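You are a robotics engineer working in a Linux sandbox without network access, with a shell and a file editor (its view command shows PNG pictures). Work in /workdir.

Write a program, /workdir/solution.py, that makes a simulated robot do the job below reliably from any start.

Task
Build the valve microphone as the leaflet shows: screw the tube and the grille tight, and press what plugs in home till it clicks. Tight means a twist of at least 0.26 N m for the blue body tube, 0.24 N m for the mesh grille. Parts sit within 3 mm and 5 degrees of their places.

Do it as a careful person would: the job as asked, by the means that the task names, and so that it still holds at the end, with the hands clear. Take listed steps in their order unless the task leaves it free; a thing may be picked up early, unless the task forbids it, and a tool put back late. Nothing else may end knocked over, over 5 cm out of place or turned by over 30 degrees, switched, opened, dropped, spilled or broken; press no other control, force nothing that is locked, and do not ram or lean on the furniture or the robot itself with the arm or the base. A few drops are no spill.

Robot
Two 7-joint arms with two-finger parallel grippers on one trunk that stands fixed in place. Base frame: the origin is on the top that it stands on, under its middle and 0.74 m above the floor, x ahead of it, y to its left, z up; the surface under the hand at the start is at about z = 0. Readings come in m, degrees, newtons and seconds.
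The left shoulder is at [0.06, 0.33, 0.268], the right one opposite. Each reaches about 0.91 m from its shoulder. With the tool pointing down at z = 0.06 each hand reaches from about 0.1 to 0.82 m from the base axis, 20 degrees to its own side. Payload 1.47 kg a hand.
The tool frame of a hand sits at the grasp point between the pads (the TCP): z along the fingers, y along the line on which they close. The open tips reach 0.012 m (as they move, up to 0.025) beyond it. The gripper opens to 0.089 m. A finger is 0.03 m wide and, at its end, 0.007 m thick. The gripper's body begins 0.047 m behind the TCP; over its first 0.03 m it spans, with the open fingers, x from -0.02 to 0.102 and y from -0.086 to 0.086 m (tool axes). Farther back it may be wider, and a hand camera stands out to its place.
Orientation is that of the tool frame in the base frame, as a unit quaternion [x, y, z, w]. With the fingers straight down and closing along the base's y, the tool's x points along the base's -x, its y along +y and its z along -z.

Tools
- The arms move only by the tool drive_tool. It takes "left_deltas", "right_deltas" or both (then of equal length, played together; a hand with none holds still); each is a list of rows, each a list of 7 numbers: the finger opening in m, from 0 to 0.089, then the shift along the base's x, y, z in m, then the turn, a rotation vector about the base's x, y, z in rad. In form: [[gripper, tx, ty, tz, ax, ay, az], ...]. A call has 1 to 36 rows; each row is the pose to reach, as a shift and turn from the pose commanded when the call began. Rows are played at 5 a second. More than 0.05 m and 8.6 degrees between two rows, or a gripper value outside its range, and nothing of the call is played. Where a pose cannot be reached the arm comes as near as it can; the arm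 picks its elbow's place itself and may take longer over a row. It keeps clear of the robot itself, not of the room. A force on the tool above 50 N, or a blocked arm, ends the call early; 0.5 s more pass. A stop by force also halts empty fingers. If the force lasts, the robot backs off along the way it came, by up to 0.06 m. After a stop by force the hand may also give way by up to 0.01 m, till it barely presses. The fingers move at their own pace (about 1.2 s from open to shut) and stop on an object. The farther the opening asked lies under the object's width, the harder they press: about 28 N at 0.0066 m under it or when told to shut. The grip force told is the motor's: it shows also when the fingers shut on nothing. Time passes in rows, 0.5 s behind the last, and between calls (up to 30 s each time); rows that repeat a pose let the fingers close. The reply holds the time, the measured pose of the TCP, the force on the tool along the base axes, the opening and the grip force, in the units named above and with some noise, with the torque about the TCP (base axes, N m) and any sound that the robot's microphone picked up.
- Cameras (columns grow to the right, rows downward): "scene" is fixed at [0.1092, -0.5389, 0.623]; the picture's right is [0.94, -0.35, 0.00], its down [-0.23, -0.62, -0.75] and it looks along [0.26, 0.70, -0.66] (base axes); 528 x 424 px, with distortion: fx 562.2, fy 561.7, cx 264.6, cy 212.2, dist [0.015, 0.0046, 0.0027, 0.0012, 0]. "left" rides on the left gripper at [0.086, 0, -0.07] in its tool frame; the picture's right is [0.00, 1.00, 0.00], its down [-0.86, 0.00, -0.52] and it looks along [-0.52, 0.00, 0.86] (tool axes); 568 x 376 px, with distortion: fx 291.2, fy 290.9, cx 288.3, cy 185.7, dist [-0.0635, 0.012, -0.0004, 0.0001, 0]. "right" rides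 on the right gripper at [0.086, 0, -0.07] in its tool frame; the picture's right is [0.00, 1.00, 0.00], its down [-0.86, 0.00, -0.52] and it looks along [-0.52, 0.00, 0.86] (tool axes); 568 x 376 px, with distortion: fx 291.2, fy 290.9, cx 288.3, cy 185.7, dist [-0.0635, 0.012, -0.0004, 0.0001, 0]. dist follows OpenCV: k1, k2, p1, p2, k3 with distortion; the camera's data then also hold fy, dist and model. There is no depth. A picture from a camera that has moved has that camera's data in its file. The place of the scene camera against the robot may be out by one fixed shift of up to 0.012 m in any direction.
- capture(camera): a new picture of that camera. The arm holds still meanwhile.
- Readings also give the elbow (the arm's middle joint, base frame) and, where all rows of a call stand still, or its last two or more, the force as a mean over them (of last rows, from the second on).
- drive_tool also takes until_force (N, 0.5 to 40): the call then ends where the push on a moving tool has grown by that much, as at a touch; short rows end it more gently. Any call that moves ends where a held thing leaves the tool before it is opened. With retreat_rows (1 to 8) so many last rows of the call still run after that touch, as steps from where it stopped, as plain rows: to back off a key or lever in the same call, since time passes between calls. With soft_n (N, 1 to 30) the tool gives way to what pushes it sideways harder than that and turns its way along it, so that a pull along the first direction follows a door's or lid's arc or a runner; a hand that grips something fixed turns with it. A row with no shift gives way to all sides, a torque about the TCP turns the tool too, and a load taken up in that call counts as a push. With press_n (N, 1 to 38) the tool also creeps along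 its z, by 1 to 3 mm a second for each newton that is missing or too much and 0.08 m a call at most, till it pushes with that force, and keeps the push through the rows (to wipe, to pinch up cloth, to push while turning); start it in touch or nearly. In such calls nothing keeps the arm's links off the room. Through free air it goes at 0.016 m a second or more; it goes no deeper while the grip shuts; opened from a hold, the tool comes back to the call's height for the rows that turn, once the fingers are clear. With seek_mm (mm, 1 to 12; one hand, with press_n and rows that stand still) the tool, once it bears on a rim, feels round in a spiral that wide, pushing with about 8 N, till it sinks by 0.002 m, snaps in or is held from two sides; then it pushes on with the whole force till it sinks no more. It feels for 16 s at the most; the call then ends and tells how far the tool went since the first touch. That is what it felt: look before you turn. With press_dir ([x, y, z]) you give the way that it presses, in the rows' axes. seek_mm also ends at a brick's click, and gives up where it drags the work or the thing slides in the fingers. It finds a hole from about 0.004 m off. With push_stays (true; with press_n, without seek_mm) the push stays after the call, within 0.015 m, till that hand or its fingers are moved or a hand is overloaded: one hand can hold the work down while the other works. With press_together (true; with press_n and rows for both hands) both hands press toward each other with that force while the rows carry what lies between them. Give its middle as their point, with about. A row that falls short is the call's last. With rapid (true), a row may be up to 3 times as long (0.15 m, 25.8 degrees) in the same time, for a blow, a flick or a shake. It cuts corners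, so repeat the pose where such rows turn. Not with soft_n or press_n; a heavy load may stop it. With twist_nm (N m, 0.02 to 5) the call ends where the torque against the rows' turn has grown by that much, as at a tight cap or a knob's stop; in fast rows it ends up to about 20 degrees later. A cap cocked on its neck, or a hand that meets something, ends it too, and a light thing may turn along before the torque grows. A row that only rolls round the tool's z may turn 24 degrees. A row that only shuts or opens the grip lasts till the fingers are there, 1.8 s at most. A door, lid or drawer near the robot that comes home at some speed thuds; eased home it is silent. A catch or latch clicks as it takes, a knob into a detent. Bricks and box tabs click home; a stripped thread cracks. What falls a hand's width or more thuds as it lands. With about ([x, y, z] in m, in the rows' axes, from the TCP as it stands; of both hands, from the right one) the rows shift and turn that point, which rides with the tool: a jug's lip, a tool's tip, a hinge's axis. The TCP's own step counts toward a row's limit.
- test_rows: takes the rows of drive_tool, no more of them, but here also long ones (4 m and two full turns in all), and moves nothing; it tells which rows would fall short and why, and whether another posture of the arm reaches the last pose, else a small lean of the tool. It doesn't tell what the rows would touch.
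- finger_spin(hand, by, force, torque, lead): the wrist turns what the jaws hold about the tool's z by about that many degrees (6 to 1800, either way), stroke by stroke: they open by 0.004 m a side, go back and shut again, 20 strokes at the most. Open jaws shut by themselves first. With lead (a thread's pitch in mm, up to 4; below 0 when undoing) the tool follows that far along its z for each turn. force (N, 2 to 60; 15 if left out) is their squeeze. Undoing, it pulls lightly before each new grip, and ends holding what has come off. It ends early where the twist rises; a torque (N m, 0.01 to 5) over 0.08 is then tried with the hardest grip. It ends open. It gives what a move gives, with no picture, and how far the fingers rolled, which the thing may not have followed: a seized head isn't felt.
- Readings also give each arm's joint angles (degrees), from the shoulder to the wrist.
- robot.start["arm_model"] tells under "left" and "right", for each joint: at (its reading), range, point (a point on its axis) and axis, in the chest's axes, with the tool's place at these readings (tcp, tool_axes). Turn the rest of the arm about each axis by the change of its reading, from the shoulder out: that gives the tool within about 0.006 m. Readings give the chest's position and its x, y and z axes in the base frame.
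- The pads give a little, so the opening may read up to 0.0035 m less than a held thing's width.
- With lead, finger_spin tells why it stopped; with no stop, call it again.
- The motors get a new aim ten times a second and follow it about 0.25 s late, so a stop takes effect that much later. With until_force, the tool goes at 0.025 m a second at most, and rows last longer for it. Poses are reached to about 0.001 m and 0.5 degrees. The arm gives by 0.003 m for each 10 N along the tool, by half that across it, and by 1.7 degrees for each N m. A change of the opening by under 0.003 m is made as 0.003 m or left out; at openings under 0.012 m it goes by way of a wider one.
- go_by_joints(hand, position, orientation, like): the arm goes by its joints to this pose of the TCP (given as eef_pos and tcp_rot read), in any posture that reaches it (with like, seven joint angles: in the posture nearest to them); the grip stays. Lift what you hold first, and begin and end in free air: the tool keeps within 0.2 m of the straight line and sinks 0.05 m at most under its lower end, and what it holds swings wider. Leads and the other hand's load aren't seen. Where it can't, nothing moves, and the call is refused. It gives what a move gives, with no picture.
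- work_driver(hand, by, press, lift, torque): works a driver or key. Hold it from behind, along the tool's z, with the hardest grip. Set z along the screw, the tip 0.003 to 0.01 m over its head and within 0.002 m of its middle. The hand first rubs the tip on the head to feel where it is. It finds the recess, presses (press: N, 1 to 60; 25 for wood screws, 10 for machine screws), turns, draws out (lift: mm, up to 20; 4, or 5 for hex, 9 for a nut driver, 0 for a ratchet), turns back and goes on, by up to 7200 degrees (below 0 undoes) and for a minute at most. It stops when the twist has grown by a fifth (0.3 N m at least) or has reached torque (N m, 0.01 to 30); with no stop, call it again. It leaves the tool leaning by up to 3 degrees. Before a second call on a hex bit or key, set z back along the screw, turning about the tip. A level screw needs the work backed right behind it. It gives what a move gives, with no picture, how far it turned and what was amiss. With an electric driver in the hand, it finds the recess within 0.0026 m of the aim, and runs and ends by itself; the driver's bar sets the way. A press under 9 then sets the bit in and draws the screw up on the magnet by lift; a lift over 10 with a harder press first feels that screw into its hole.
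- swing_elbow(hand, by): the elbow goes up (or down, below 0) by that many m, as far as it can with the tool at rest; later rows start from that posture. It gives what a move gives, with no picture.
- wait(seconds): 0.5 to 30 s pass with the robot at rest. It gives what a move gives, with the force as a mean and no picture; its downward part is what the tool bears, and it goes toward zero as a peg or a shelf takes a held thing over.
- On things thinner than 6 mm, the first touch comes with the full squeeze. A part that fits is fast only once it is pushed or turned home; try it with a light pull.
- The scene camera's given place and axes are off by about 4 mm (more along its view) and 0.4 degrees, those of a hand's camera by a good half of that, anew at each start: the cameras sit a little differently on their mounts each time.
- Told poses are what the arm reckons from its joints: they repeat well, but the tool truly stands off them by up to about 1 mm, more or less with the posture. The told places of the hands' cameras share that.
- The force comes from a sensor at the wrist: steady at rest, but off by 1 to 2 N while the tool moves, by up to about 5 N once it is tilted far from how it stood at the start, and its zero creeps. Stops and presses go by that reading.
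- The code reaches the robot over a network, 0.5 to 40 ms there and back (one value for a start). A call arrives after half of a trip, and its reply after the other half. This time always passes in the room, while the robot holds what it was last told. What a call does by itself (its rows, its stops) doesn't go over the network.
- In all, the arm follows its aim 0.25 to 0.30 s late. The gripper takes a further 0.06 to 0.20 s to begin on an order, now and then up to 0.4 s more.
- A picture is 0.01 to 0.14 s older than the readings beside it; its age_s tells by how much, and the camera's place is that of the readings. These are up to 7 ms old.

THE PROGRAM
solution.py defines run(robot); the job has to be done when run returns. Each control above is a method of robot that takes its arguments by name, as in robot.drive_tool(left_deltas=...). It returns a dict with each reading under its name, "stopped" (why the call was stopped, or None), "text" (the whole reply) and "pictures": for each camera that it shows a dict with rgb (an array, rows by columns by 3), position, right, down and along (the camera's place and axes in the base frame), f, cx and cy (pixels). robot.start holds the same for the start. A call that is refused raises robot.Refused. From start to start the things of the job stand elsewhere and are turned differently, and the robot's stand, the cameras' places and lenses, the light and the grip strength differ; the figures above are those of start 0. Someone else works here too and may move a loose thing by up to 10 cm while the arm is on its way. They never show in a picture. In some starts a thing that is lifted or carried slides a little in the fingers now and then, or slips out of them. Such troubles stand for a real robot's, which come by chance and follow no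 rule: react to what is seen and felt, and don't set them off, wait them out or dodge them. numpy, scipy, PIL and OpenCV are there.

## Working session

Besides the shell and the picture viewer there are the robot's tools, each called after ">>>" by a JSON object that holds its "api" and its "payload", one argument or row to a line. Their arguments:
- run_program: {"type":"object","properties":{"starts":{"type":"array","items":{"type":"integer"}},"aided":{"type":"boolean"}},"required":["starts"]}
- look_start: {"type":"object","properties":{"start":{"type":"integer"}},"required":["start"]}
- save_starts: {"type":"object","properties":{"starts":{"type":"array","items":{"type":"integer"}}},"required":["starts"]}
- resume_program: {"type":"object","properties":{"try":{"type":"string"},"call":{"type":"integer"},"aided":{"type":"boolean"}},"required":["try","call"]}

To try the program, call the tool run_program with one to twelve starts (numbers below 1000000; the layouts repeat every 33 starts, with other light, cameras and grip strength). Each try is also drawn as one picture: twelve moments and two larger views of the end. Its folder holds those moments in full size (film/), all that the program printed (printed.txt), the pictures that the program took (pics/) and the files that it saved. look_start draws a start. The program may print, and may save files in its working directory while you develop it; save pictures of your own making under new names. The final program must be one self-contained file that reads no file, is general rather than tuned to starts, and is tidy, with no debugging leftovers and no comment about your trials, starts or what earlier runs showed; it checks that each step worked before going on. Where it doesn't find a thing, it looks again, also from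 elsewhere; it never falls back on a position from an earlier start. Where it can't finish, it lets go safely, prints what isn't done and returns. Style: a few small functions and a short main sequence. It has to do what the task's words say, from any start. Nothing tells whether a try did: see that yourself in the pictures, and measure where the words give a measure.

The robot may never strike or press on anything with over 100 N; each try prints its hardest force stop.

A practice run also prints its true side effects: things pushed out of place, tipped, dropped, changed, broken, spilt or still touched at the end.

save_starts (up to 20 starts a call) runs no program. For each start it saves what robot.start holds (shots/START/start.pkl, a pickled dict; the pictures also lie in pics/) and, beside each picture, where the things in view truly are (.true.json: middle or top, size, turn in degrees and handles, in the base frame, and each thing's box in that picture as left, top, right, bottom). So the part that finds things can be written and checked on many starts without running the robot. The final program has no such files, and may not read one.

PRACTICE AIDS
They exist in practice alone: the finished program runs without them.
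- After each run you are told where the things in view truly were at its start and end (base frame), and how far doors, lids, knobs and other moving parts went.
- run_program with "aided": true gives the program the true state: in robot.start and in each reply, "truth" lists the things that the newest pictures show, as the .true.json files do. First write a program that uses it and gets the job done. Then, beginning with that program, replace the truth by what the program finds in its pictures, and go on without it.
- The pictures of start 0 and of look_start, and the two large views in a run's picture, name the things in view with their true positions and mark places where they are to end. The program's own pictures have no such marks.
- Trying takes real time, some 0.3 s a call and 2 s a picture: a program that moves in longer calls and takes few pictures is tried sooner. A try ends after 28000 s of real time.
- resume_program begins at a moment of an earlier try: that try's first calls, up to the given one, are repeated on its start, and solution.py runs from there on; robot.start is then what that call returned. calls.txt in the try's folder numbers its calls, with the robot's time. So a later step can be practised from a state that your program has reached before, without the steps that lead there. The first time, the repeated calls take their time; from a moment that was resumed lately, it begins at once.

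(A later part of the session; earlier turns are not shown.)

```bash
cd /workdir && wc -l src/*.py && cat src/80_fitting.py
```

```text
   13 src/00_head.py
  177 src/10_geometry.py
   30 src/15_paints.py
   59 src/20_parts.py
  238 src/30_vision.py
  213 src/40_finding.py
  247 src/50_robot.py
  148 src/55_grips.py
  236 src/60_bench.py
  270 src/70_taking.py
  174 src/80_fitting.py
   72 src/90_main.py
 1877 total


# ---------------------------------------------------------------- fitting parts

# Where each part's lower end comes to sit on the base, and the height at which it meets what takes it, in mm.
SEATS = {
    "transformer": (-11.3, -7.6, 77.5, 84), "capacitor": (-9.85, 9.1, 77.5, 84), "valve": (12.65, 0, 77.5, 84),
    "circuit board": (0, 0, 77.6, 84), "rubber ring": (0, 0, 62, 77.6), "tube": (0, 0, 68, 77.6),
    "brass ring": (0, 0, 148, 164), "capsule": (0, 0, 166, 173.6), "grille": (0, 0, 154, 164),
    "post": (56.6, 0, 14.4, 35.3), "pop screen": (56.6, 0, 117, 137),
}
FALLS = {"rubber ring": 0.072}  # it is let go over the valve, which the fingers inside it can't pass
PRESSED = -0.003  # a hand that presses comes so much lower than what it holds


def seat_of(name):
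    return shift(*np.array(SEATS[name][:3]) * MM)


def choose_seat(bench, hand):
    """The held part's place on the base, rolled so that the hand has most room there, or None if it has too little."""
    name = hand.load
    seats = np.array([seat_of(name) @ turn("z", roll) for roll in (ROUND if is_round(name) else (0, 180))])
    poses = tool_at(bench, hand, seats, FALLS.get(name, PRESSED))
    cost = bench.effort(hand, poses, hand.loosened(0.0035), (0, 0.01, 0.03, 0.06), way=UP, spare=0.004)
    note("seat", name, np.sort(cost)[:3])
    return seats[cost.argmin()] if cost.min() < NEVER else None


def tool_at(bench, hand, seat, height):
    """The tool's pose that holds the part so high over its seat."""
    return shift(z=height) @ bench.places["base"] @ seat @ inv(hand.held)


def height_over(bench, hand, seat):
    return (hand.pose @ hand.held - bench.places["base"] @ seat)[2, 3]


def depth_of(name):
    """How far a part goes down after it meets what takes it."""
    return (SEATS[name][3] - SEATS[name][2]) * MM


def relate(bench, hand, own):
    """Corrects how the part sits in the hand and where the base stands for that hand, from its own view and the other hand's."""
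    watch = hand.other.look()
    feel_load(hand, [own, watch])
    built, load = bench.built(), placed(SHAPES[hand.load], hand.held)
    base, _ = refit(built, bench.places["base"], [own, watch], (2, 2, 1, 0, 0, 1.5), hand.shapes()[:8] + hand.carried())
    pivot, head = shift(*middle_of(load)), shift(z=0.08)

    def part(x):
        return hand.pose @ nudge(pivot, x[:6]) @ inv(pivot)

    def stand(x):
        return base @ nudge(head, x[6:12]) @ inv(head)

    targets = []
    for view in (own, watch):
        def camera(x, view=view):
            return inv(nudge(view.pose, x[12:] * (view is watch)))
        screen = view.fingers + hand.shapes()[:8] * (view is watch)
        targets += [(view, load, lambda x, camera=camera: camera(x) @ part(x), screen + placed(built, base)),
                    (view, built, lambda x, camera=camera: camera(x) @ stand(x), screen + hand.carried())]
    x, found = align(targets, spans(IN_HAND, (1.5, 1.5, 1, 0.2, 0.2, 1.5), BETWEEN_ARMS), (6, 3, 2, 2))
    note("relate", hand.load, found, x[:3] / MM, np.degrees(x[3:6]), (stand(x) - bench.places["base"])[:3, 3] / MM, np.degrees(x[9:12]), x[12:15] / MM, part(x) @ hand.held)
    if found[::2].max() < 0.25 or found[1::2].max() < 0.25:
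        raise Trouble(f"the {hand.load} or the base doesn't show where it should")
    hand.held, bench.places["base"] = inv(hand.pose) @ part(x) @ hand.held, stand(x)


def present(bench, hand, seat):
    """Holds the part true just over its place, with the other hand watching from the side."""
    name = hand.load
    low = FALLS.get(name, depth_of(name)) + 0.006
    tops = [(s.pose[2, 3] + norm(s.half * s.pose[2, :3], 1)) for s in bench.built() if norm(s.pose[:2, 3] - seat[:2, 3]) < 0.03]
    high = max(max(tops) - seat[2, 3] + 0.012, low + 0.006)
    bench.park(hand.other)
    bench.travel(hand, tool_at(bench, hand, seat, low), high - low, UP)
    own, lowered = hand.look(), placed(hand.body(), shift(z=low - high))
    foot = RANDOM.choice(surface(name)[0][surface(name)[0][:, 2] < 0.018], 16)
    bench.vantage(hand.other, apply(bench.places["base"] @ seat, foot) + (low - 0.005) * UP,
                  lambda ways: 3 * np.abs(ways @ hand.pose[:3, 0]) - ways[:, 2], (0.14, 0.18, 0.23, 0.29), (12, 25, 40, 55),
                  bench.shapes() + lowered[:12], placed(lowered, shift(z=-0.01)))
    relate(bench, hand, own)
    hand.move(tool_at(bench, hand, seat, high), 0.005)
    hand.glide(tool_at(bench, hand, seat, low), 4)
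    relate(bench, hand, hand.look())
    hand.move_exactly(tool_at(bench, hand, seat, low - 0.003))


def enter(bench, hand, seat):
    """Lowers the part into or over what takes it. Where it comes to stand on the rim, it slides round in a spiral."""
    name = hand.load
    hand.tare()
    hand.move(tool_at(bench, hand, seat, -0.002), 0.001, rest=0, until_force=3)
    hand.call("wait", seconds=0.5)
    note("entered", name, height_over(bench, hand, seat) / MM, hand.pose @ hand.held)
    inside = min(depth_of(name) - 0.0018, max(height_over(bench, hand, seat) - 0.0015, depth_of(name) - max(0.003, 0.3 * depth_of(name))))
    angles = np.sqrt(17.5 * np.arange(60))
    steps = list(np.diff(0.08 * MM * angles * np.exp(1j * angles)))
    for count in range(90):
        if hand.clicked or height_over(bench, hand, seat) < inside:
            note("sought", name, count, len(steps), height_over(bench, hand, seat) / MM, hand.pose @ hand.held)
            return hand.ease(2)
        step = steps.pop(0) if steps and hand.push() > 1.5 else 0
        hand.slide(2.8, step.real, step.imag)
    raise Trouble(f"the {name} did not go in")


def press_home(bench, hand, seat):
    """Pushes a plug in, harder and harder, till it clicks."""
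    for _ in range(60):
        if not hand.clicked and hand.push() < 32 and height_over(bench, hand, seat) > -0.005:
            hand.bear(hand.push() + 5)
    note("pressed", hand.load, hand.push(), height_over(bench, hand, seat) / MM, hand.pose @ hand.held)
    hand.ease()
    if not hand.clicked:
        raise Trouble(f"the {hand.load} did not click home")
    hand.release(0.0035)


def lay_down(bench, hand, seat):
    """Sets a part down on its shoulder or its thread."""
    for _ in range(15):
        if hand.push() < 5 and height_over(bench, hand, seat) > -0.002:
            hand.bear(hand.push() + 4)
    note("laid", hand.load, hand.push(), height_over(bench, hand, seat) / MM, hand.pose @ hand.held)
    hand.ease()
    if height_over(bench, hand, seat) > 0.004 + 0.003 * (hand.load in THREADED):
        raise Trouble(f"the {hand.load} did not go down")
    hand.release(0.004)


def let_fall(bench, hand, seat):
    """Lets the rubber ring slide off the fingers and down over the head."""
    hand.move_exactly(tool_at(bench, hand, seat, FALLS[hand.load]))
    hand.release(0.0035)
    hand.look()
    hand.other.look()
    note("fell", "rubber ring", bench.places["base"] @ seat)


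def tighten(bench, name):
    """Takes a part that stands on its thread along its axis, and screws it tight."""
    grasps = [g for g in top_grasps(name) if g.cost == 0]
    poses, opening = bench.poses()[name] @ np.array([g.pose for g in grasps]), grasps[0].width + 0.014

    def cost(hand):
        wrist = hand.arm.solve(poses)[0][:, 6] ** 2
        return bench.effort(hand, poses, opening, (0, 0.06), [name]) + 0.5 * wrist + norm((hand.pose - poses[0])[:3, 3])

    hand = min(bench.hands, key=lambda hand: cost(hand).min())
    grip = bench.fitted[name] @ grasps[cost(hand).argmin()].pose
    bench.park(hand.other)
    hand.set_grip(opening)
    bench.travel(hand, bench.places["base"] @ grip, 0.06)
    old = bench.places["base"]
    bench.places["base"], found = refit(bench.built(), bench.places["base"], [hand.look()], (1.5, 1.5, 0.3, 0, 0, 1.5))
    note("to screw", name, found, (bench.places["base"] - old)[:3, 3] / MM, bench.poses()[name])
    if found < 0.25:
        raise Trouble(f"the {name} is not where it was")
    hand.glide(bench.places["base"] @ grip)
    hand.move_exactly(bench.places["base"] @ grip)
    for _ in range(3):
        reply = hand.call("finger_spin", hand=hand.side, by=1100, force=25, torque=0.34, lead=1.3)
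        hand.grip = hand.opening
        if reply["stopped"]:
            break
    bench.rise(hand)
    hand.look()
    note("spun", name, bench.poses()[name]); note("base", bench.places["base"])
    if "rose to the torque" not in reply["text"]:
        raise Trouble(f"the {name} did not get tight")
```

```bash
cd /workdir && cat src/90_main.py && cat src/70_taking.py
```

```text
# ---------------------------------------------------------------- the job

ATTEMPTS = 4


def draw_back(bench, keep):
    """Takes both hands clear after something went amiss. A part stays in the hand only if it is to be kept."""
    for hand in sorted(bench.hands, key=lambda hand: bool(hand.load)):
        if not hand.load and hand.other.load and norm((hand.pose - hand.other.pose)[:3, 3]) < 0.1:
            hand.release(0.006)
            hand.move(hand.pose @ shift(z=-0.06), 0.005, until_force=8)
        elif not hand.load and hand.pose[2, 3] < 0.06:
            hand.release(0.004)
        bench.rise(hand)
    for hand in bench.hands:
        if hand.load and not keep or not hand.load and hand.grip == SHUT and hand.opening > 0.001:
            put_down(bench, hand)


def fit_part(bench, name):
    if name in bench.fitted:
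        return
    hand, seat = fetch(bench, name)
    checkpoint("held")
    present(bench, hand, seat)
    checkpoint("presented")
    if name in FALLS:
        let_fall(bench, hand, seat)
    else:
        enter(bench, hand, seat)
        (lay_down if name in THREADED or "ring" in name else press_home)(bench, hand, seat)
    bench.fitted[name] = seat
    bench.rise(hand)
    hand.other.look()
    note("DONE", name, bench.poses()[name])
    bench.park(hand.other)


def persist(bench, step, name):
    """Takes a step with a part; after each mishap it draws back, surveys the table anew and tries again."""
    for attempt in range(ATTEMPTS):
        try:
            if attempt:
                draw_back(bench, keep=attempt % 2 == 1)
            if attempt or not bench.places:
                take_stock(bench)
            step(bench, name)
            for hand in bench.hands:
                hand.mishaps.clear()
            return
        except Trouble as trouble:
            print(f"{name}: {trouble}")
            for hand in bench.hands:
                hand.mishaps.append(hand.aim)
            note("TROUBLE", trouble)
    raise Trouble(f"gave up on the {name}")


def run(robot):
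    bench = Bench(robot)
    try:
        for name in SEATS:
            persist(bench, fit_part, name)
            if name in THREADED:
                persist(bench, tighten, name)
    except Trouble as trouble:
        print(f"{trouble}; not fitted:", ", ".join(name for name in SEATS if name not in bench.fitted))
        draw_back(bench, keep=False)
    for hand in bench.hands:
        bench.park(hand)


# ---------------------------------------------------------------- taking parts

IN_HAND = (1.5, 0.3, 1.5, 0.5, 4, 0.5)
BETWEEN_ARMS = (1.2, 1.2, 1.2, 0.3, 0.3, 0.3)


def note(*words):
    pass


def checkpoint(label):
    pass


def take_stock(bench):
    """Surveys the table and finds everything that rests on it."""
    views = []
    for hand in bench.hands[::-1]:
        seen = bench.survey(hand)
        if hand.mount is EYE:
            hand.calibrate(seen)
        views += seen
    bench.surveys += 1
    for name in FLAT:
        bench.places[name], merit = search(name, views, bench.places)
        note("found", name, merit, bench.places[name])
    bench.places["base"] = turn_base(bench.places["base"], views, bench.built())
    bench.clutter.update(views, bench.shapes())
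    for name in SHAPES:
        if name in SEATS and name not in bench.fitted and name not in [hand.load for hand in bench.hands]:
            hints = [bench.places["base"] @ seat_of(name) @ shift(z=0.002)] if name == bench.next_part() else []
            bench.places[name], merit = search(name, views, bench.poses(), TABLE, hints, partial(bench.suspicion, name))
            note("found", name, merit, bench.places[name])
    bench.clutter.update([], bench.shapes())


def is_round(name):
    return name not in FLAT_GRIPS


def fitting_costs(bench, hand, name):
    """For each kind of grasp, how hard it would be for this hand to bring the part to its place, at worst by a new hold."""
    grasps = list({(g.kind, *np.round(g.pose[:2, 1], 3)): g for g in top_grasps(name)[::-1]}.values())
    poses = shift(z=FALLS.get(name, PRESSED)) @ bench.places["base"] @ seat_of(name) @ np.array([g.pose for g in grasps])
    openings = np.array([np.clip(g.opening, g.width - 0.004, g.width + 0.007) for g in grasps])
    cost = bench.effort(hand, poses, openings, (0, 0.02, 0.06), [name], way=UP)
    return {g.kind: min(RISKY, *(c for c, h in zip(cost, grasps) if h.kind == g.kind)) for g in grasps}


def as_grasped(name, T):
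    """A resting part's pose, turned within its symmetry to how its grasps count it."""
    if "ring" in name and way_of(T) == 2:
        return T @ shift(z=0.0065) @ turn("x", 180)
    return frame(T[:3, 3], T[:3, 2], UP) if name in SIDE_GRIPS and way_of(T) == 1 else T


def choose_grasp(bench, name, hands, fitting):
    """The cheapest way to take a resting part: the hand and the grasp."""
    T = as_grasped(name, bench.places[name])
    way = way_of(T) * (name in SIDE_GRIPS)
    grasps = (top_grasps, side_grasps, foot_grasps)[way](name) + loose_grasps(name)
    poses, openings = T @ np.array([g.pose for g in grasps]), np.array([g.opening for g in grasps])
    cost = np.array([g.cost for g in grasps]) + 2 * (1 + poses[:, 2, 2]) + NEVER * (poses[:, 2, 2] > 0.05 - 0.4 * (way_of(T) > 0))
    easiest = {hand: min(g.cost + fitting[hand][g.kind] for g in top_grasps(name)) for hand in bench.hands}
    choices = []
    for hand in hands:
        turning = 0.3 * norm(steps_to(hand.pose[None], poses)[:, 3:], axis=1) * (len(hands) == 1)
        onward = [min(easiest.values()) if g.kind == "loose" else easiest[hand.other] if way else fitting[hand][g.kind] for g in grasps]
        best, least = cheapest(cost + turning + onward, lambda k: bench.effort(hand, poses[k], openings[k], (0, 0.015, 0.04, 0.08), [name]))
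        if best is not None:
            choices.append((least + norm(T[:3, 3] - hand.arm.points[0]), hand, grasps[best]))
    if not choices:
        bench.missed.append((name, T))
        raise Trouble(f"no hand reaches the {name}")
    note("choices", name, *[(c[1].side, round(c[0], 2), round(c[2].cost, 2), c[2].kind, round(c[2].width / MM)) for c in choices])
    return min(choices, key=lambda choice: choice[0])[1:]


def fetch(bench, name):
    """Gives the hand that holds the part as it is needed for fitting, and the part's seat."""
    for _ in range(3):
        fitting = {hand: fitting_costs(bench, hand, name) for hand in bench.hands}
        note("fitting", *[(h.side, round(float(min(f.values())), 1)) for h, f in fitting.items()])
        hand = next((hand for hand in bench.hands if hand.load), None) or pick(bench, name, fitting)
        if not hand.loose:
            if name in SIDE_GRIPS and hand.held[2, 2] > -0.6 and min(fitting[hand.other].values()) < RISKY:
                hand = hand_over(bench, hand, fitting[hand.other])
            seat = choose_seat(bench, hand)
            if seat is not None:
                return hand, seat
        put_down(bench, hand, fitting)
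    raise Trouble(f"no hand can bring the {name} to its place")


def put_down(bench, hand, fitting=None):
    """Sets what the hand holds down in the open, where it is easy to take again for fitting, and lets go of it."""
    name = hand.load
    low = min([hand.pose[2, 3] - 0.03] + [skin(s, 0.005)[:, 2].min() for s in hand.carried()])
    middle = middle_of(hand.carried() or hand.shapes()[:2])
    spots = np.array([shift(x, y, 0.01 - low) @ turn("z", yaw) @ shift(*-middle[:2]) @ hand.pose
                      for x, y, yaw in product(np.arange(0.2, 0.46, 0.02), np.arange(-0.46, 0.5, 0.02), range(0, 360, 45))])
    ground = apply(spots @ inv(hand.pose), middle[None])[:, 0] * [1, 1, 0] + 0.005 * UP
    things = [s for s in bench.shapes() if s.half[:2].min() < 0.09]
    rims = Solid([bar("wood", 210, width, 0, 9, (209, width - 1), axes=bench.places[n]) for n, width in zip(BOARDS, (210, 250))])
    room = np.minimum(np.minimum(Solid(things).distance(ground), bench.clutter.distance(ground)), rims.distance(ground) + 0.02)
    retakes = retaking(name, hand.pose @ hand.held) if fitting else []

    def efforts(k):
        again = [bench.effort(h, spots[k] @ inv(hand.pose) @ pose, g.opening, (0, 0.04)) + (fitting[h][g.kind] if g.kind in fitting[h]
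                 else min(fitting[h.other].values())) for h in bench.hands for g, pose in retakes]
        return bench.effort(hand, spots[k], hand.opening, (0.01, 0.05), way=UP) + np.min(again or [0], axis=0).clip(max=2 * RISKY)

    bench.park(hand.other)
    best, _ = cheapest(3 * crowding(room[:, None], 0.08) + 3 * np.abs(ground[:, 1]), efforts)
    note("put down", name, _, spots[best][:3, 3], room[best])
    if best is not None:
        bench.travel(hand, spots[best], 0.05, UP)
    hand.move(shift(z=-hand.pose[2, 3]) @ hand.pose, 0.003, until_force=3)
    place = hand.pose @ hand.held
    hand.release(0.005)
    if name:
        bench.places[name] = place
    bench.rise(hand)


def retaking(name, T):
    """A few of the best grasps for a part that comes to rest at this pose, each with its pose of the tool."""
    T = as_grasped(name, T)
    grasps = (top_grasps, side_grasps, foot_grasps)[way_of(T) * (name in SIDE_GRIPS)](name)
    sound = sorted((g for g in grasps if abs((T @ g.pose)[2, 1]) < 0.2 and (T @ g.pose)[2, 2] < -0.6), key=lambda g: -g.cost)
    distinct = {tuple(np.round((T @ g.pose)[:2, 0] * 0.8)): g for g in sound}
    return [(g, T @ g.pose) for g in sorted(distinct.values(), key=lambda g: g.cost)[:4]]


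def look_for(bench, hand, name, approach):
    """Finds a part near where it was, from above and aside of the way that the hand will come. Gives the view."""
    sights = apply(bench.places[name], RANDOM.choice(surface(name)[0], 24)) + 0.003 * UP
    bench.park(hand.other)
    bench.vantage(hand, sights, lambda ways: 4 * np.abs(ways @ approach - 0.8), (0.21, 0.25), (50, 65, 80), bench.shapes([name]))
    view = hand.look()
    T, merit = search(name, [view], bench.poses(), sights.mean(0)[:2] + [[-0.12], [0.12]], (), partial(bench.suspicion, name))
    note("looked for", name, merit, T)
    if merit < (SURE if has_moved(name, bench.places[name], T) else STILL):
        bench.missed.append((name, bench.places[name]))
        raise Trouble(f"the {name} is not where it was")
    bench.places[name] = T
    return view


def approach(bench, hand, name, grasp, back):
    """Brings the hand to so far behind a grasp, with the fingers set for it. Gives the part's pose as the grasp counts it."""
    T = as_grasped(name, bench.places[name])
    hand.set_grip(min(hand.grip, grasp.opening))
    bench.travel(hand, T @ grasp.pose, back)
    hand.set_grip(grasp.opening)
    return T


def close_in(bench, name, fitting):
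    """Brings a hand close over a part, looking at it on the way. Gives the hand and the grasp, or None if the part was moved."""
    hand, grasp = choose_grasp(bench, name, bench.hands, fitting)
    views = [look_for(bench, hand, name, (as_grasped(name, bench.places[name]) @ grasp.pose @ CAMERA)[:3, 2])]
    for hands, back in ((bench.hands, 0.08), (None, 0.03)):
        hand, grasp = choose_grasp(bench, name, hands or [hand], fitting)
        bench.park(hand.other)
        approach(bench, hand, name, grasp, back)
        views.append(hand.look())
        T, merit = settle(name, bench.places[name], views[-1:], bench.poses())
        moved = has_moved(name, bench.places[name], T)
        if merit < (SURE if moved else STILL) or moved and not hands:
            note("moved", name, merit, T)
            hand.glide(hand.pose @ shift(z=back - 0.09))
            return None
        if moved:
            views, bench.places[name] = views[-1:], T
        bench.places[name], both = (either_way if hands else settle)(name, bench.places[name], views, bench.poses())
        note("seen", name, merit, both, len(views), bench.places[name], T)
    return hand, grasp


def pick(bench, name, fitting):
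    """Takes a part from where it rests, and gives the hand that holds it."""
    choice = close_in(bench, name, fitting) or close_in(bench, name, fitting)
    if not choice:
        raise Trouble(f"the {name} is not where it was")
    hand, grasp = choice
    T = approach(bench, hand, name, grasp, 0.02)
    bench.missed.append((name, T))
    hand.take(name, T, grasp)
    del bench.places[name], bench.missed[-1]
    hand.move(shift(z=0.03) @ hand.pose if way_of(T) == 0 else hand.pose @ shift(z=-0.03), 0.005, until_force=15)
    bench.rise(hand)
    feel_load(hand, [hand.look()])
    return hand


def feel_load(hand, views):
    """Finds how the part sits between the fingers."""
    T, found = refit(placed(SHAPES[hand.load], hand.held), hand.pose, views, IN_HAND, hand.shapes()[:8])
    note("in hand", hand.load, found, T @ hand.held, hand.pose @ hand.held, colour_match(hand.load, 0, (T @ hand.held)[None], views)[0])
    if found > 0.25:
        hand.held = inv(hand.pose) @ T @ hand.held
    if hand.load == "rubber ring" and colour_match(hand.load, 0, (hand.pose @ hand.held)[None], views)[0] < 0.15:
        hand.load = None
        raise Trouble("the rubber ring is not on the fingers")


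def hand_over(bench, giver, fitting):
    """Passes a part to the other hand, which takes it by its top end, and gives that hand."""
    taker, name = giver.other, giver.load
    part = giver.held = frame(giver.held[:3, 3], giver.held[:3, 2], UP if abs(giver.held[2, 2]) < 0.8 else EYE[0, :3])
    solid, grasps = Solid(gripper(giver.opening) + gripper(giver.loosened(0.01))), top_grasps(name)

    def closeness(grasp):
        points, margin = cloud(round(grasp.opening / MM))
        room = solid.distance(apply(part @ grasp.pose, points))
        return crowding(room[None] + 0.001, margin)[0] + 1 - (part @ grasp.pose)[2, 0]

    grasp = grasps[cheapest(np.array([g.cost + fitting[g.kind] - 1 for g in grasps]), lambda k: [closeness(grasps[i]) for i in k])[0]]
    between = part @ grasp.pose
    pair = frame(between[:3, 3], UP - between[:3, 2], UP + between[:3, 2] + 0.01 * between[:3, 0])
    spots = np.array([shift(x, y, z) @ turn("z", bearing) @ frame([0, 0, 0], [0, -giver.sign, 0], -UP) @ turn("z", lean) @ inv(pair)
                      for x, y, z, bearing, lean in product((0.26, 0.32, 0.38), np.arange(-0.16, 0.25, 0.08), (0.09, 0.13, 0.17, 0.22),
                                                            (-30, 0, 30), (0, -30, 30))])

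    def efforts(k):
        return (bench.effort(giver, spots[k], giver.opening, (0, 0.03, 0.06), spare=0.025)
                + bench.effort(taker, spots[k] @ between, grasp.opening, (0, 0.03, 0.06, 0.1), spare=0.025)
                + crowding(bench.room(giver, apply(spots[k] @ part, surface(name)[0][::20])), 0.04))

    best, cost = cheapest(12 * spots[:, 2, 3] + 3 * np.abs(spots[:, 1, 3]), efforts)
    note("hand over", name, closeness(grasp), grasp.kind, cost, spots[best][:3, 3])
    bench.travel(giver, spots[best])
    taker.set_grip(grasp.opening)
    own, views = giver.look(), []
    feel_load(giver, [own])
    for back in (0.08, 0.025):
        bench.travel(taker, giver.pose @ giver.held @ grasp.pose, back)
        views.append(taker.look())
    T = sight_load(giver, own, views)
    bench.travel(taker, T @ grasp.pose, 0.015)
    taker.take(name, T, grasp)
    giver.release(0.01)
    giver.glide(giver.pose @ shift(z=-0.06))
    feel_load(taker, [taker.look()])
    bench.park(giver)
    return taker


def sight_load(holder, own, views):
    """Where the other arm has to expect the held part, from the holder's view and from the other arm's."""
    shapes, tips = placed(SHAPES[holder.load], holder.held), fingers(holder.opening)
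    pivot = shift(*middle_of(shapes))

    def part(x):
        return nudge(pivot, x[:6]) @ inv(pivot)

    def tool(x):
        return nudge(holder.pose, x[6:])

    near = placed(tips, holder.pose)
    targets = [(own, shapes, lambda x: inv(own.pose) @ holder.pose @ part(x), own.fingers)]
    for v in views:
        targets.append((v, shapes, lambda x, v=v: inv(v.pose) @ tool(x) @ part(x), v.fingers + near))
        targets.append((v, tips[:2], lambda x, v=v: inv(v.pose) @ tool(x), v.fingers + near[2:] + placed(shapes, holder.pose)))
    x, found = align(targets, spans(IN_HAND, BETWEEN_ARMS))
    note("sight load", found, x[:3] / MM, np.degrees(x[3:6]), x[6:9] / MM)
    return tool(x) @ part(x) @ holder.held
```

```bash
cd /workdir && cat src/50_robot.py && cat src/20_parts.py && cat edit.py mk.sh e5.py
```

```text
# ---------------------------------------------------------------- the robot

OPEN, SHUT = 0.089, 0.0
NEVER, RISKY = 100, 14  # costs of a pose: out of reach, and likely to touch something
STIFFNESS = np.array([1500, 1500, 1000, 1000, 1000, 800, 800])  # of the joints, in N m for each radian
FLANKS = np.array([[0, -0.09, -0.08], [0, 0.09, -0.08], [0.1, 0, -0.08]])  # what the robot keeps away from its shoulder
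PAD_GIVE = 0.00008  # m for each newton


class Trouble(Exception):
    """A step did not work."""


class Arm:
    """The kinematics of one arm, for many postures at once. Angles are in radians."""

    def __init__(self, model, chest):
        self.at, self.limits = np.radians(model["at"]), np.radians(model["range"]).T
        self.limits[0, 1] = np.radians(-55)  # the upper arm isn't to lean far back into unseen room
        self.limits[1, 3], self.limits[:, 5] = np.radians(174), np.radians([-62, 159])  # nor the hand to fold close to the arm
        self.refused = np.zeros((0, 7))
        self.axes, self.points = unit(np.array(model["axis"])), np.array(model["point"]) + chest
        self.sense = np.sign(self.axes[0, 2])  # the left arm counts its rolling joints the other way
        self.tool = frame(np.array(model["tcp"]) + chest, model["tool_axes"][2], model["tool_axes"][0])

    def chain(self, joints):
        """The tool's pose, and a point on each joint's axis with that axis."""
        steps = np.tile(EYE, (len(joints), 7, 1, 1))
        turns = Rotation.from_rotvec(((joints - self.at)[..., None] * self.axes).reshape(-1, 3))
        steps[..., :3, :3] = turns.as_matrix().reshape(-1, 7, 3, 3)
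        steps[..., :3, 3] = self.points - (steps[..., :3, :3] @ self.points[..., None])[..., 0]
        for k in range(1, 7):
            steps[:, k] = steps[:, k - 1] @ steps[:, k]
        axes = (steps[..., :3, :3] @ self.axes[..., None])[..., 0]
        return steps[:, 6] @ self.tool, apply(steps, self.points[:, None])[:, :, 0], axes

    def balls(self, joints):
        """The middles of balls of 48 mm radius that make up the arm from the elbow to the gripper."""
        tool, points, axes = self.chain(joints)
        offsets = np.array([(0, -0.01), (0, 0.05), (0.06, 0.055), (0.12, 0.035), (0.18, 0), (0.25, 0), (0.32, 0)])
        forearm = points[:, 5, None] - offsets * [self.sense, 1] @ axes[:, 4:6]
        wrist = tool[:, None, :3, 3] - np.c_[[0.17, 0.215, 0.26]] * tool[:, None, :3, 2]
        return np.concatenate([points[:, 2:4], forearm, wrist], axis=1)

    def give(self, joints, force):
        """The shift and turn by which the tool gives way to this force on it."""
        tool, points, axes = (x[0] for x in self.chain(joints[None]))
        J = np.c_[np.cross(axes, tool[:3, 3] - points), axes].T
        return J @ (force @ J[:3] / STIFFNESS) + np.r_[force, 0, 0, 0] * PAD_GIVE

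    def limbs(self, joints):
        points = self.chain(joints[None])[1][0]
        return [rod("black", width, -60, norm(b - a) / MM + more, axes=frame(a, b - a, [0.5, 0.6, 0.7]))
                for a, b, width, more in zip(points[[1, 3, 4]], points[[3, 4, 6]], (190, 150, 130), (60, 60, 0))]

    def solve(self, targets, like=None):
        """Joint angles for each target, near `like` or else in the easiest posture, and a cost for the strain."""
        if like is not None:
            return self._descend(targets, np.broadcast_to(like, (len(targets), 7)), False)
        wrist = targets[:, :3, 3] - 0.15 * targets[:, :3, 2] - self.points[0]
        seeds = np.radians([[0, 10, 0, 120, 0, 50, 0], [-22, 5, 26, 150, 158, -25, 0], [22, 5, -26, 150, -158, -25, 0]])
        joints, targets = np.repeat(seeds, len(targets), axis=0), np.tile(targets, (len(seeds), 1, 1))
        joints[:, 0] += np.tile(np.arctan2(wrist[:, 1], wrist[:, 0]) * self.sense, len(seeds))
        tool, _, axes = self.chain(joints)
        joints[:, 6] = (steps_to(tool, targets)[:, 3:] * axes[:, 6]).sum(1)
        joints, strain = self._descend(targets, joints, True)
        best = strain.reshape(len(seeds), -1).argmin(0) * len(wrist) + np.arange(len(wrist))
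        return joints[best], strain[best]

    def shunned(self, joints):
        """From 0 to 1: how near each posture is to one that the robot refused."""
        return np.exp(-np.square((joints[..., None, :6] - self.refused[:, :6]) / 0.25).sum(-1)).max(-1, initial=0)

    def _descend(self, targets, joints, afresh):
        low, high = self.limits + np.radians([[3], [-3]])
        for k in range(40):
            tool, points, axes = self.chain(joints)
            miss = steps_to(tool, targets) * [1, 1, 1, 0.3, 0.3, 0.3]
            J = np.concatenate([np.cross(axes, tool[:, None, :3, 3] - points), 0.3 * axes], axis=2).transpose(0, 2, 1)
            bound = np.arange(7) < (6 if afresh and k < 12 else 7)
            crowding = (np.maximum(joints - high + 0.2, 0) - np.maximum(low + 0.2 - joints, 0)) * bound
            wish = -(crowding + joints * [0, 0, 0.2, 0, 0.03, 0, 0] * afresh) * (k < 32)
            lack = miss[..., None] - J @ wish[..., None]
            shares = J.transpose(0, 2, 1) * np.exp(-100 * crowding ** 2)[..., None]
            step = wish + (shares @ np.linalg.solve(J @ shares + 2e-4 * np.eye(6), lack))[..., 0]
            joints = joints + step / np.maximum(1, np.abs(step).max(1, keepdims=True) / 0.4)
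            joints = np.where(bound, np.clip(joints, low, high), (joints + np.pi) % (2 * np.pi) - np.pi)
        upper = np.stack([points[:, 1] - 0.1 * UP] + [points[:, 1] + share * (points[:, 2] - points[:, 1]) for share in (0, 0.3, 0.6)], 1)
        gap = norm(apply(tool, FLANKS)[:, :, None] - upper[:, None], axis=3).min((1, 2))
        strain = 40 * (crowding ** 2).sum(1) + joints ** 2 @ [0, 0, 0.3, 0, 0.25, 0, 0] + np.square((0.13 - gap).clip(0) / 0.012)
        strain += np.interp(joints[:, 5], (0.1, 0.4), (3.5, 0)) + 15 * self.shunned(joints)
        return joints, np.where(norm(miss, axis=1) < 0.0007, strain, NEVER)


def steps_to(poses, targets):
    turns = Rotation.from_matrix(targets[:, :3, :3] @ poses[:, :3, :3].transpose(0, 2, 1))
    return np.c_[targets[:, :3, 3] - poses[:, :3, 3], turns.as_rotvec()]


class Hand:
    """One arm with its gripper and camera: what it last read, what it holds, and its plain moves."""

    def __init__(self, robot, side):
        self.robot, self.side, self.sign = robot, side, 1 if side == "left" else -1
        self.arm = Arm(robot.start["arm_model"][side], np.array(robot.start["chest position"]))
        self.cast, self.mount = colour_cast(robot.start["pictures"][side]), EYE
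        self.grip, self.load, self.held, self.width, self.loose, self.other = OPEN, None, EYE, 0.0, False, None
        self.rest, self.clicked, self.aim, self.mishaps = np.zeros(3), False, EYE, []
        self.read(robot.start)
        self.route = np.tile(self.joints, (5, 1))

    def read(self, reply):
        self.pose = shift(*reply[self.side + "_eef_pos"])
        self.pose[:3, :3] = Rotation.from_quat(reply[self.side + "_tcp_rot"]).as_matrix()
        self.joints = np.radians(reply[self.side + "_joint angles"])
        self.opening = reply[self.side + "_opening"]
        self.force = np.array(reply.get(self.side + "_mean force", reply[self.side + "_force"]))

    def is_at(self, pose, within):
        return norm(step_between(self.pose, pose) * [1, 1, 1, 0.1, 0.1, 0.1]) < within

    def call(self, control, **arguments):
        reply = getattr(self.robot, control)(**arguments)
        self.read(reply)
        self.other.read(reply)
        self.clicked |= "snap" in reply["text"]
        for hand in (self, self.other):
            if hand.load and (hand.opening < max(hand.width - 0.005, 0.001) or hand is self and "left the tool" in reply["text"]):
                name, hand.load = hand.load, None
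                raise Trouble(f"the {name} slipped from the fingers")
        return reply

    def play(self, steps, **options):
        rows = [[float(self.grip)] + [float(x) for x in step] for step in steps]
        return self.call("drive_tool", **{self.side + "_deltas": rows}, **options)

    def move(self, target, pace=0.025, rest=1, **options):
        """Goes straight to the target with so many metres a row. Tells whether nothing stopped it."""
        while True:
            step = step_between(self.pose, target)
            count = int(max(norm(step[:3]) / pace, norm(step[3:]) / 0.12)) + 1
            shares = np.minimum(np.arange(1, count + rest + 1) / count, 1)[:36]
            reply = self.play(shares[:, None] * step, **options)
            if reply["stopped"] or shares[-1] == 1 or norm(step_between(self.pose, target)) > norm(step) - 0.005:
                return not reply["stopped"]

    def glide(self, target, force=8):
        """Goes straight to the target, but no farther than a touch."""
        if not self.move(target, 0.01, until_force=force):
            raise Trouble(f"the {self.side} hand met something on its way")

    def move_exactly(self, target, pace=0.025):
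        self.move(target, pace, rest=2)
        for _ in range(3):
            miss = step_between(self.pose, target)
            if norm(miss[:3]) > 0.0003 or norm(miss[3:]) > 0.006:
                self.play([0.6 * miss] * 2)

    def tare(self):
        self.call("wait", seconds=1)
        self.rest, self.clicked = self.force, False

    def push(self):
        """How hard the tool bears down."""
        return (self.force - self.rest)[2]

    def bear(self, push):
        """Moves the arm's aim so that the tool, staying where it is, comes nearer to pushing straight down that hard."""
        step = self.arm.give(self.joints, self.force - self.rest - push * UP)
        self.play([step / 2, step, step, step])

    def slide(self, push, x, y):
        """Shifts the tool sideways while it bears down that hard."""
        step = self.arm.give(self.joints, (self.push() - push) * UP) + [x, y, 0, 0, 0, 0]
        self.play([step / 2, step, step, step])

    def ease(self, push=0.0):
        for _ in range(5):
            if norm(self.force - self.rest - push * UP) > 1.2:
                self.bear(push)

        if abs(opening - self.grip) > 0.0005:
            self.grip = np.clip(opening, SHUT, OPEN)
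            self.play(np.zeros((3, 6)))

    def take(self, name, T, grasp):
        """Feels its way to a grasp on the part that lies at T, and closes. After a touch it leaves room for the fingers to close."""
        if not self.move(T @ grasp.pose, 0.002, until_force=3.5):
            growth = finger_tip(grasp.width) - finger_tip(self.opening)
            self.move(self.pose @ shift(z=-0.0005 - max(growth, 0)), 0.002)
        held = inv(self.pose) @ T
        self.set_grip(grasp.width + 0.002 if grasp.opening < grasp.width else SHUT)
        if not -0.004 < self.opening - grasp.width < 0.003:
            raise Trouble(f"the fingers did not close on the {name} as they should")
        self.load, self.held, self.width, self.loose = name, held, self.opening, grasp.kind == "loose"

    def loosened(self, gap):
        """The opening that leaves this gap between each finger and the load."""
        return self.opening + 2 * gap * (-1 if self.load == "rubber ring" and not self.loose else 1)

    def release(self, gap):
        opening, self.load = self.loosened(gap), None
        self.set_grip(opening)

    def swing(self, joints):
        """Goes by the joints to this posture. Tells whether the robot took the order."""
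        pose = self.arm.chain(joints[None])[0][0]
        try:
            reply = self.call("go_by_joints", hand=self.side, position=pose[:3, 3].tolist(), like=np.degrees(joints).tolist(),
                              orientation=Rotation.from_matrix(pose[:3, :3]).as_quat().tolist())
        except self.robot.Refused:
            self.arm.refused = np.r_[self.arm.refused, joints[None]]
            return False
        if reply["stopped"]:
            raise Trouble(f"the {self.side} arm was stopped on its way")
        return True

    def look(self):
        self.call("wait", seconds=0.5)
        picture = self.robot.capture(camera=self.side)["pictures"][self.side]
        return View(picture, self.pose @ CAMERA @ self.mount, placed(fingers(self.opening), self.pose), self.cast)

    def calibrate(self, views):
        """Finds how the camera truly sits on the hand from the finger tips in these views, and corrects the views."""
        tips = [(v, v.fingers[:2], lambda x, v=v: inv(v.pose @ nudge(EYE, x)), v.fingers[2:]) for v in views]
        offset = nudge(EYE, align(tips, spans((2, 2, 4, 0, 0, 0.25)), (14, 6, 3, 2))[0])
        self.mount = self.mount @ offset
        for view in views:
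            view.pose = view.pose @ offset
            view.blind = view.covered(view.fingers)

    def outside(self):
        """Points on the gripper and its load, in the tool's frame."""
        points = cloud(round(self.opening / MM))[0]
        return np.r_[points, apply(self.held, surface(self.load)[0][::3])] if self.load else points

    def carried(self):
        return placed(SHAPES.get(self.load, []), self.pose @ self.held)

    def shapes(self):
        return placed(gripper(self.opening), self.pose) + self.carried()

    def body(self):
        return self.shapes() + self.arm.limbs(self.joints)
# ---------------------------------------------------------------- the things

FACING = turn("y", 90)

SHAPES = {
    "base": [rod("slate", 150, 0, 11.8), rod("steel", 40, 12, 20, top=24, rims=()), rod("black", 20, 20, 32, rims=()),
             rod("steel", 30, 32, 46, top=50, rims=()), rod("steel", 53, 46, 62, rims=(1,)),
             rod("steel", 44.7, 62, 77.6, rims=(-1,)), rod("red", 11.2, 77.6, 84, 6.3, at=(-9.85, 9.1)),
             rod("black", 13.4, 77.6, 84, 8.7, at=(-11.3, -7.6)), rod("white", 15.5, 77.6, 84, 10.3, at=(12.65, 0)),
             bar("brass", 7.4, 35.8, 77.6, 84, (2.4, 30.6)), bar("steel", 15, 20.9, 11.8, 35.3, (8.2, 14.1), at=(56.6, 0))],
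    "beige board": [bar("beige", 210, 210, 0, 9), bar("wood", 16, 40, 9, 21, at=(50, -60))]
    + [rod("wood", bore + 11, 9, 15, bore, at=(-60, y)) for bore, y in ((10.4, 60), (6.4, -7), (8.4, -67))],
    "purple board": [bar("wood", 210, 250, 0, 8.5), bar("purple", 198, 238, 8, 9, rims=(1,)),
                     bar("wood", 14.6, 20.8, 9, 33, (8.4, 14.4), at=(60, 8)), rod("wood", 4.8, 9, 16, at=(-60, -5))],
    "tube": [rod("blue", 51.8, 0, 80, 45.4), rod("steel", 46.4, 80, 96, 38.8)],
    "pop screen": [bar("black", 14.6, 20.6, 0, 24, (8.4, 14.4)), rod("black", 81, -3.5, 3.5, axes=shift(z=0.0645) @ FACING)],
    "post": [bar("steel", 7.8, 13.9, 0, 125)],
    "grille": [rod("steel", 54.2, 0, 13.5, 46.9), rod("void", 46.9, 13, 13.5, rims=()), rod("mesh", 53, 13.5, 46, rims=()), rod("mesh", 53, 46, 55, top=50, rims=()),
               rod("mesh", 50, 55, 62, top=38.6, rims=()), rod("mesh", 38.6, 62, 66, top=14, rims=())],
    "circuit board": [bar("green", 1.6, 30, 0, 76), bar("white", 11.6, 22, 74.6, 88.6), rod("gold", 4.8, 88.6, 96)],
    "rubber ring": [rod("rubber", 55, 0, 6.5, 46)],
    "brass ring": [rod("brass", 56.4, 0, 6.4, 47.2)],
    "capsule": [rod("black", 11.8, 0, 10), rod("ivory", 32, -6, 6, axes=shift(z=0.025) @ FACING),
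                rod("foil", 24.7, -6.1, 6.1, axes=shift(z=0.025) @ FACING)],
    "capacitor": [rod("gold", 6, 0, 6.6), rod("red", 10.5, 6.6, 42.6)],
    "transformer": [rod("gold", 8, 0, 6.5), rod("copper", 13.9, 6.5, 28.5)],
    "valve": [rod("gold", 10, 0, 6.5), rod("white", 16, 6.5, 15.5), rod("core", 10, 15.5, 42, rims=()),
              rod("steel", 13.4, 42, 47, rims=()), rod("steel", 13.4, 47, 52, top=6, rims=()),
              rod("glass", 16, 15.5, 47, rims=()), rod("glass", 16, 47, 54, top=7, rims=())],
}

HOLDERS = {"valve": ("beige board", -60, 60), "capacitor": ("beige board", -60, -7), "transformer": ("beige board", -60, -67),
           "circuit board": ("beige board", 50, -60), "capsule": ("purple board", -60, -5), "post": ("purple board", 60, 8),
           "pop screen": ("purple board", 60, -75)}


def finger_tip(opening):
    """How far beyond the TCP the finger tips stand; they swing on links of 55 mm."""
    return np.sqrt(0.055 ** 2 - (opening / 2 - 0.009) ** 2) - 0.030


def fingers(opening, rounding=1.7):
    """The two finger tips, as short as their rounded corners make them look, then the thicker parts behind them."""
    w, tip = opening / 2 / MM, finger_tip(opening) / MM
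    slabs = ((29.4, 0.1, 7.6, 40, rounding), (33, 3, 13, 40, 14), (34, 3, 37, 70, 36))
    return [bar("black", wide, outer - inner, tip - back, tip - front, at=(0, side * (w + (inner + outer) / 2)), rims=(1,))
            for wide, inner, outer, back, front in slabs for side in (-1, 1)]


def gripper(opening):
    w, tip = opening / 2 / MM, finger_tip(opening) / MM
    return fingers(opening, 0) + [bar("black", 40, 2 * w + 96, tip - 85, tip - 72), bar("black", 42, 104, -70, -47),
                               bar("black", 76, 104, -150, -70), bar("black", 26, 36, -120, -80, at=(-46, 0)),
                               bar("black", 26, 44, -96, -66, at=(91, 0)), bar("black", 60, 30, -128, -88, at=(62, 0))]


CAMERA = frame([0.0857, 0, -0.0711], [-0.517, 0, 0.856], [0, 1, 0])


import glob
def sub(file, old, new, count=1):
    p=glob.glob(f'/workdir/src/{file}*.py')[0] if file[0].isdigit() else f'/workdir/{file}'
    s=open(p).read()
    assert s.count(old)>=1, f'not found in {p}: {old[:60]}'
    assert count!=1 or s.count(old)==1, f'ambiguous in {p}: {old[:60]}'
    open(p,'w').write(s.replace(old,new))
def between(file, start, end, new):
    p=glob.glob(f'/workdir/src/{file}*.py')[0] if file[0].isdigit() else f'/workdir/{file}'
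    s=open(p).read(); assert s.count(start)==1, f'{start} x{s.count(start)}'; i=s.index(start); j=s.index(end,i+1) if end else len(s)
    open(p,'w').write(s[:i]+new+s[j:])
#!/bin/bash
# usage: mk.sh experiment.py  -> solution.py = mic.py + tail.py + experiment
cd /workdir && python build.py && cat mic.py tail.py $1 > solution.py && python -c "import solution"


def run(robot):
    bench = begin(robot, RESUME)
    for name in SKIP:
        SEATS.pop(name)
    try:
        for name in SEATS:
            if name not in bench.fitted:
                checkpoint(name)
                persist(bench, fit_part, name)
                if name in THREADED:
                    checkpoint('tighten')
                    persist(bench, tighten, name)
        for hand in bench.hands:
            bench.park(hand)
        print('finished', SPY.count, 'calls', round(time.process_time()), 's cpu')
    except Exception:
        print(traceback.format_exc()[-700:] if not isinstance(sys.exc_info()[1], Trouble) else sys.exc_info()[1])


RESUME = None
SKIP = []
```

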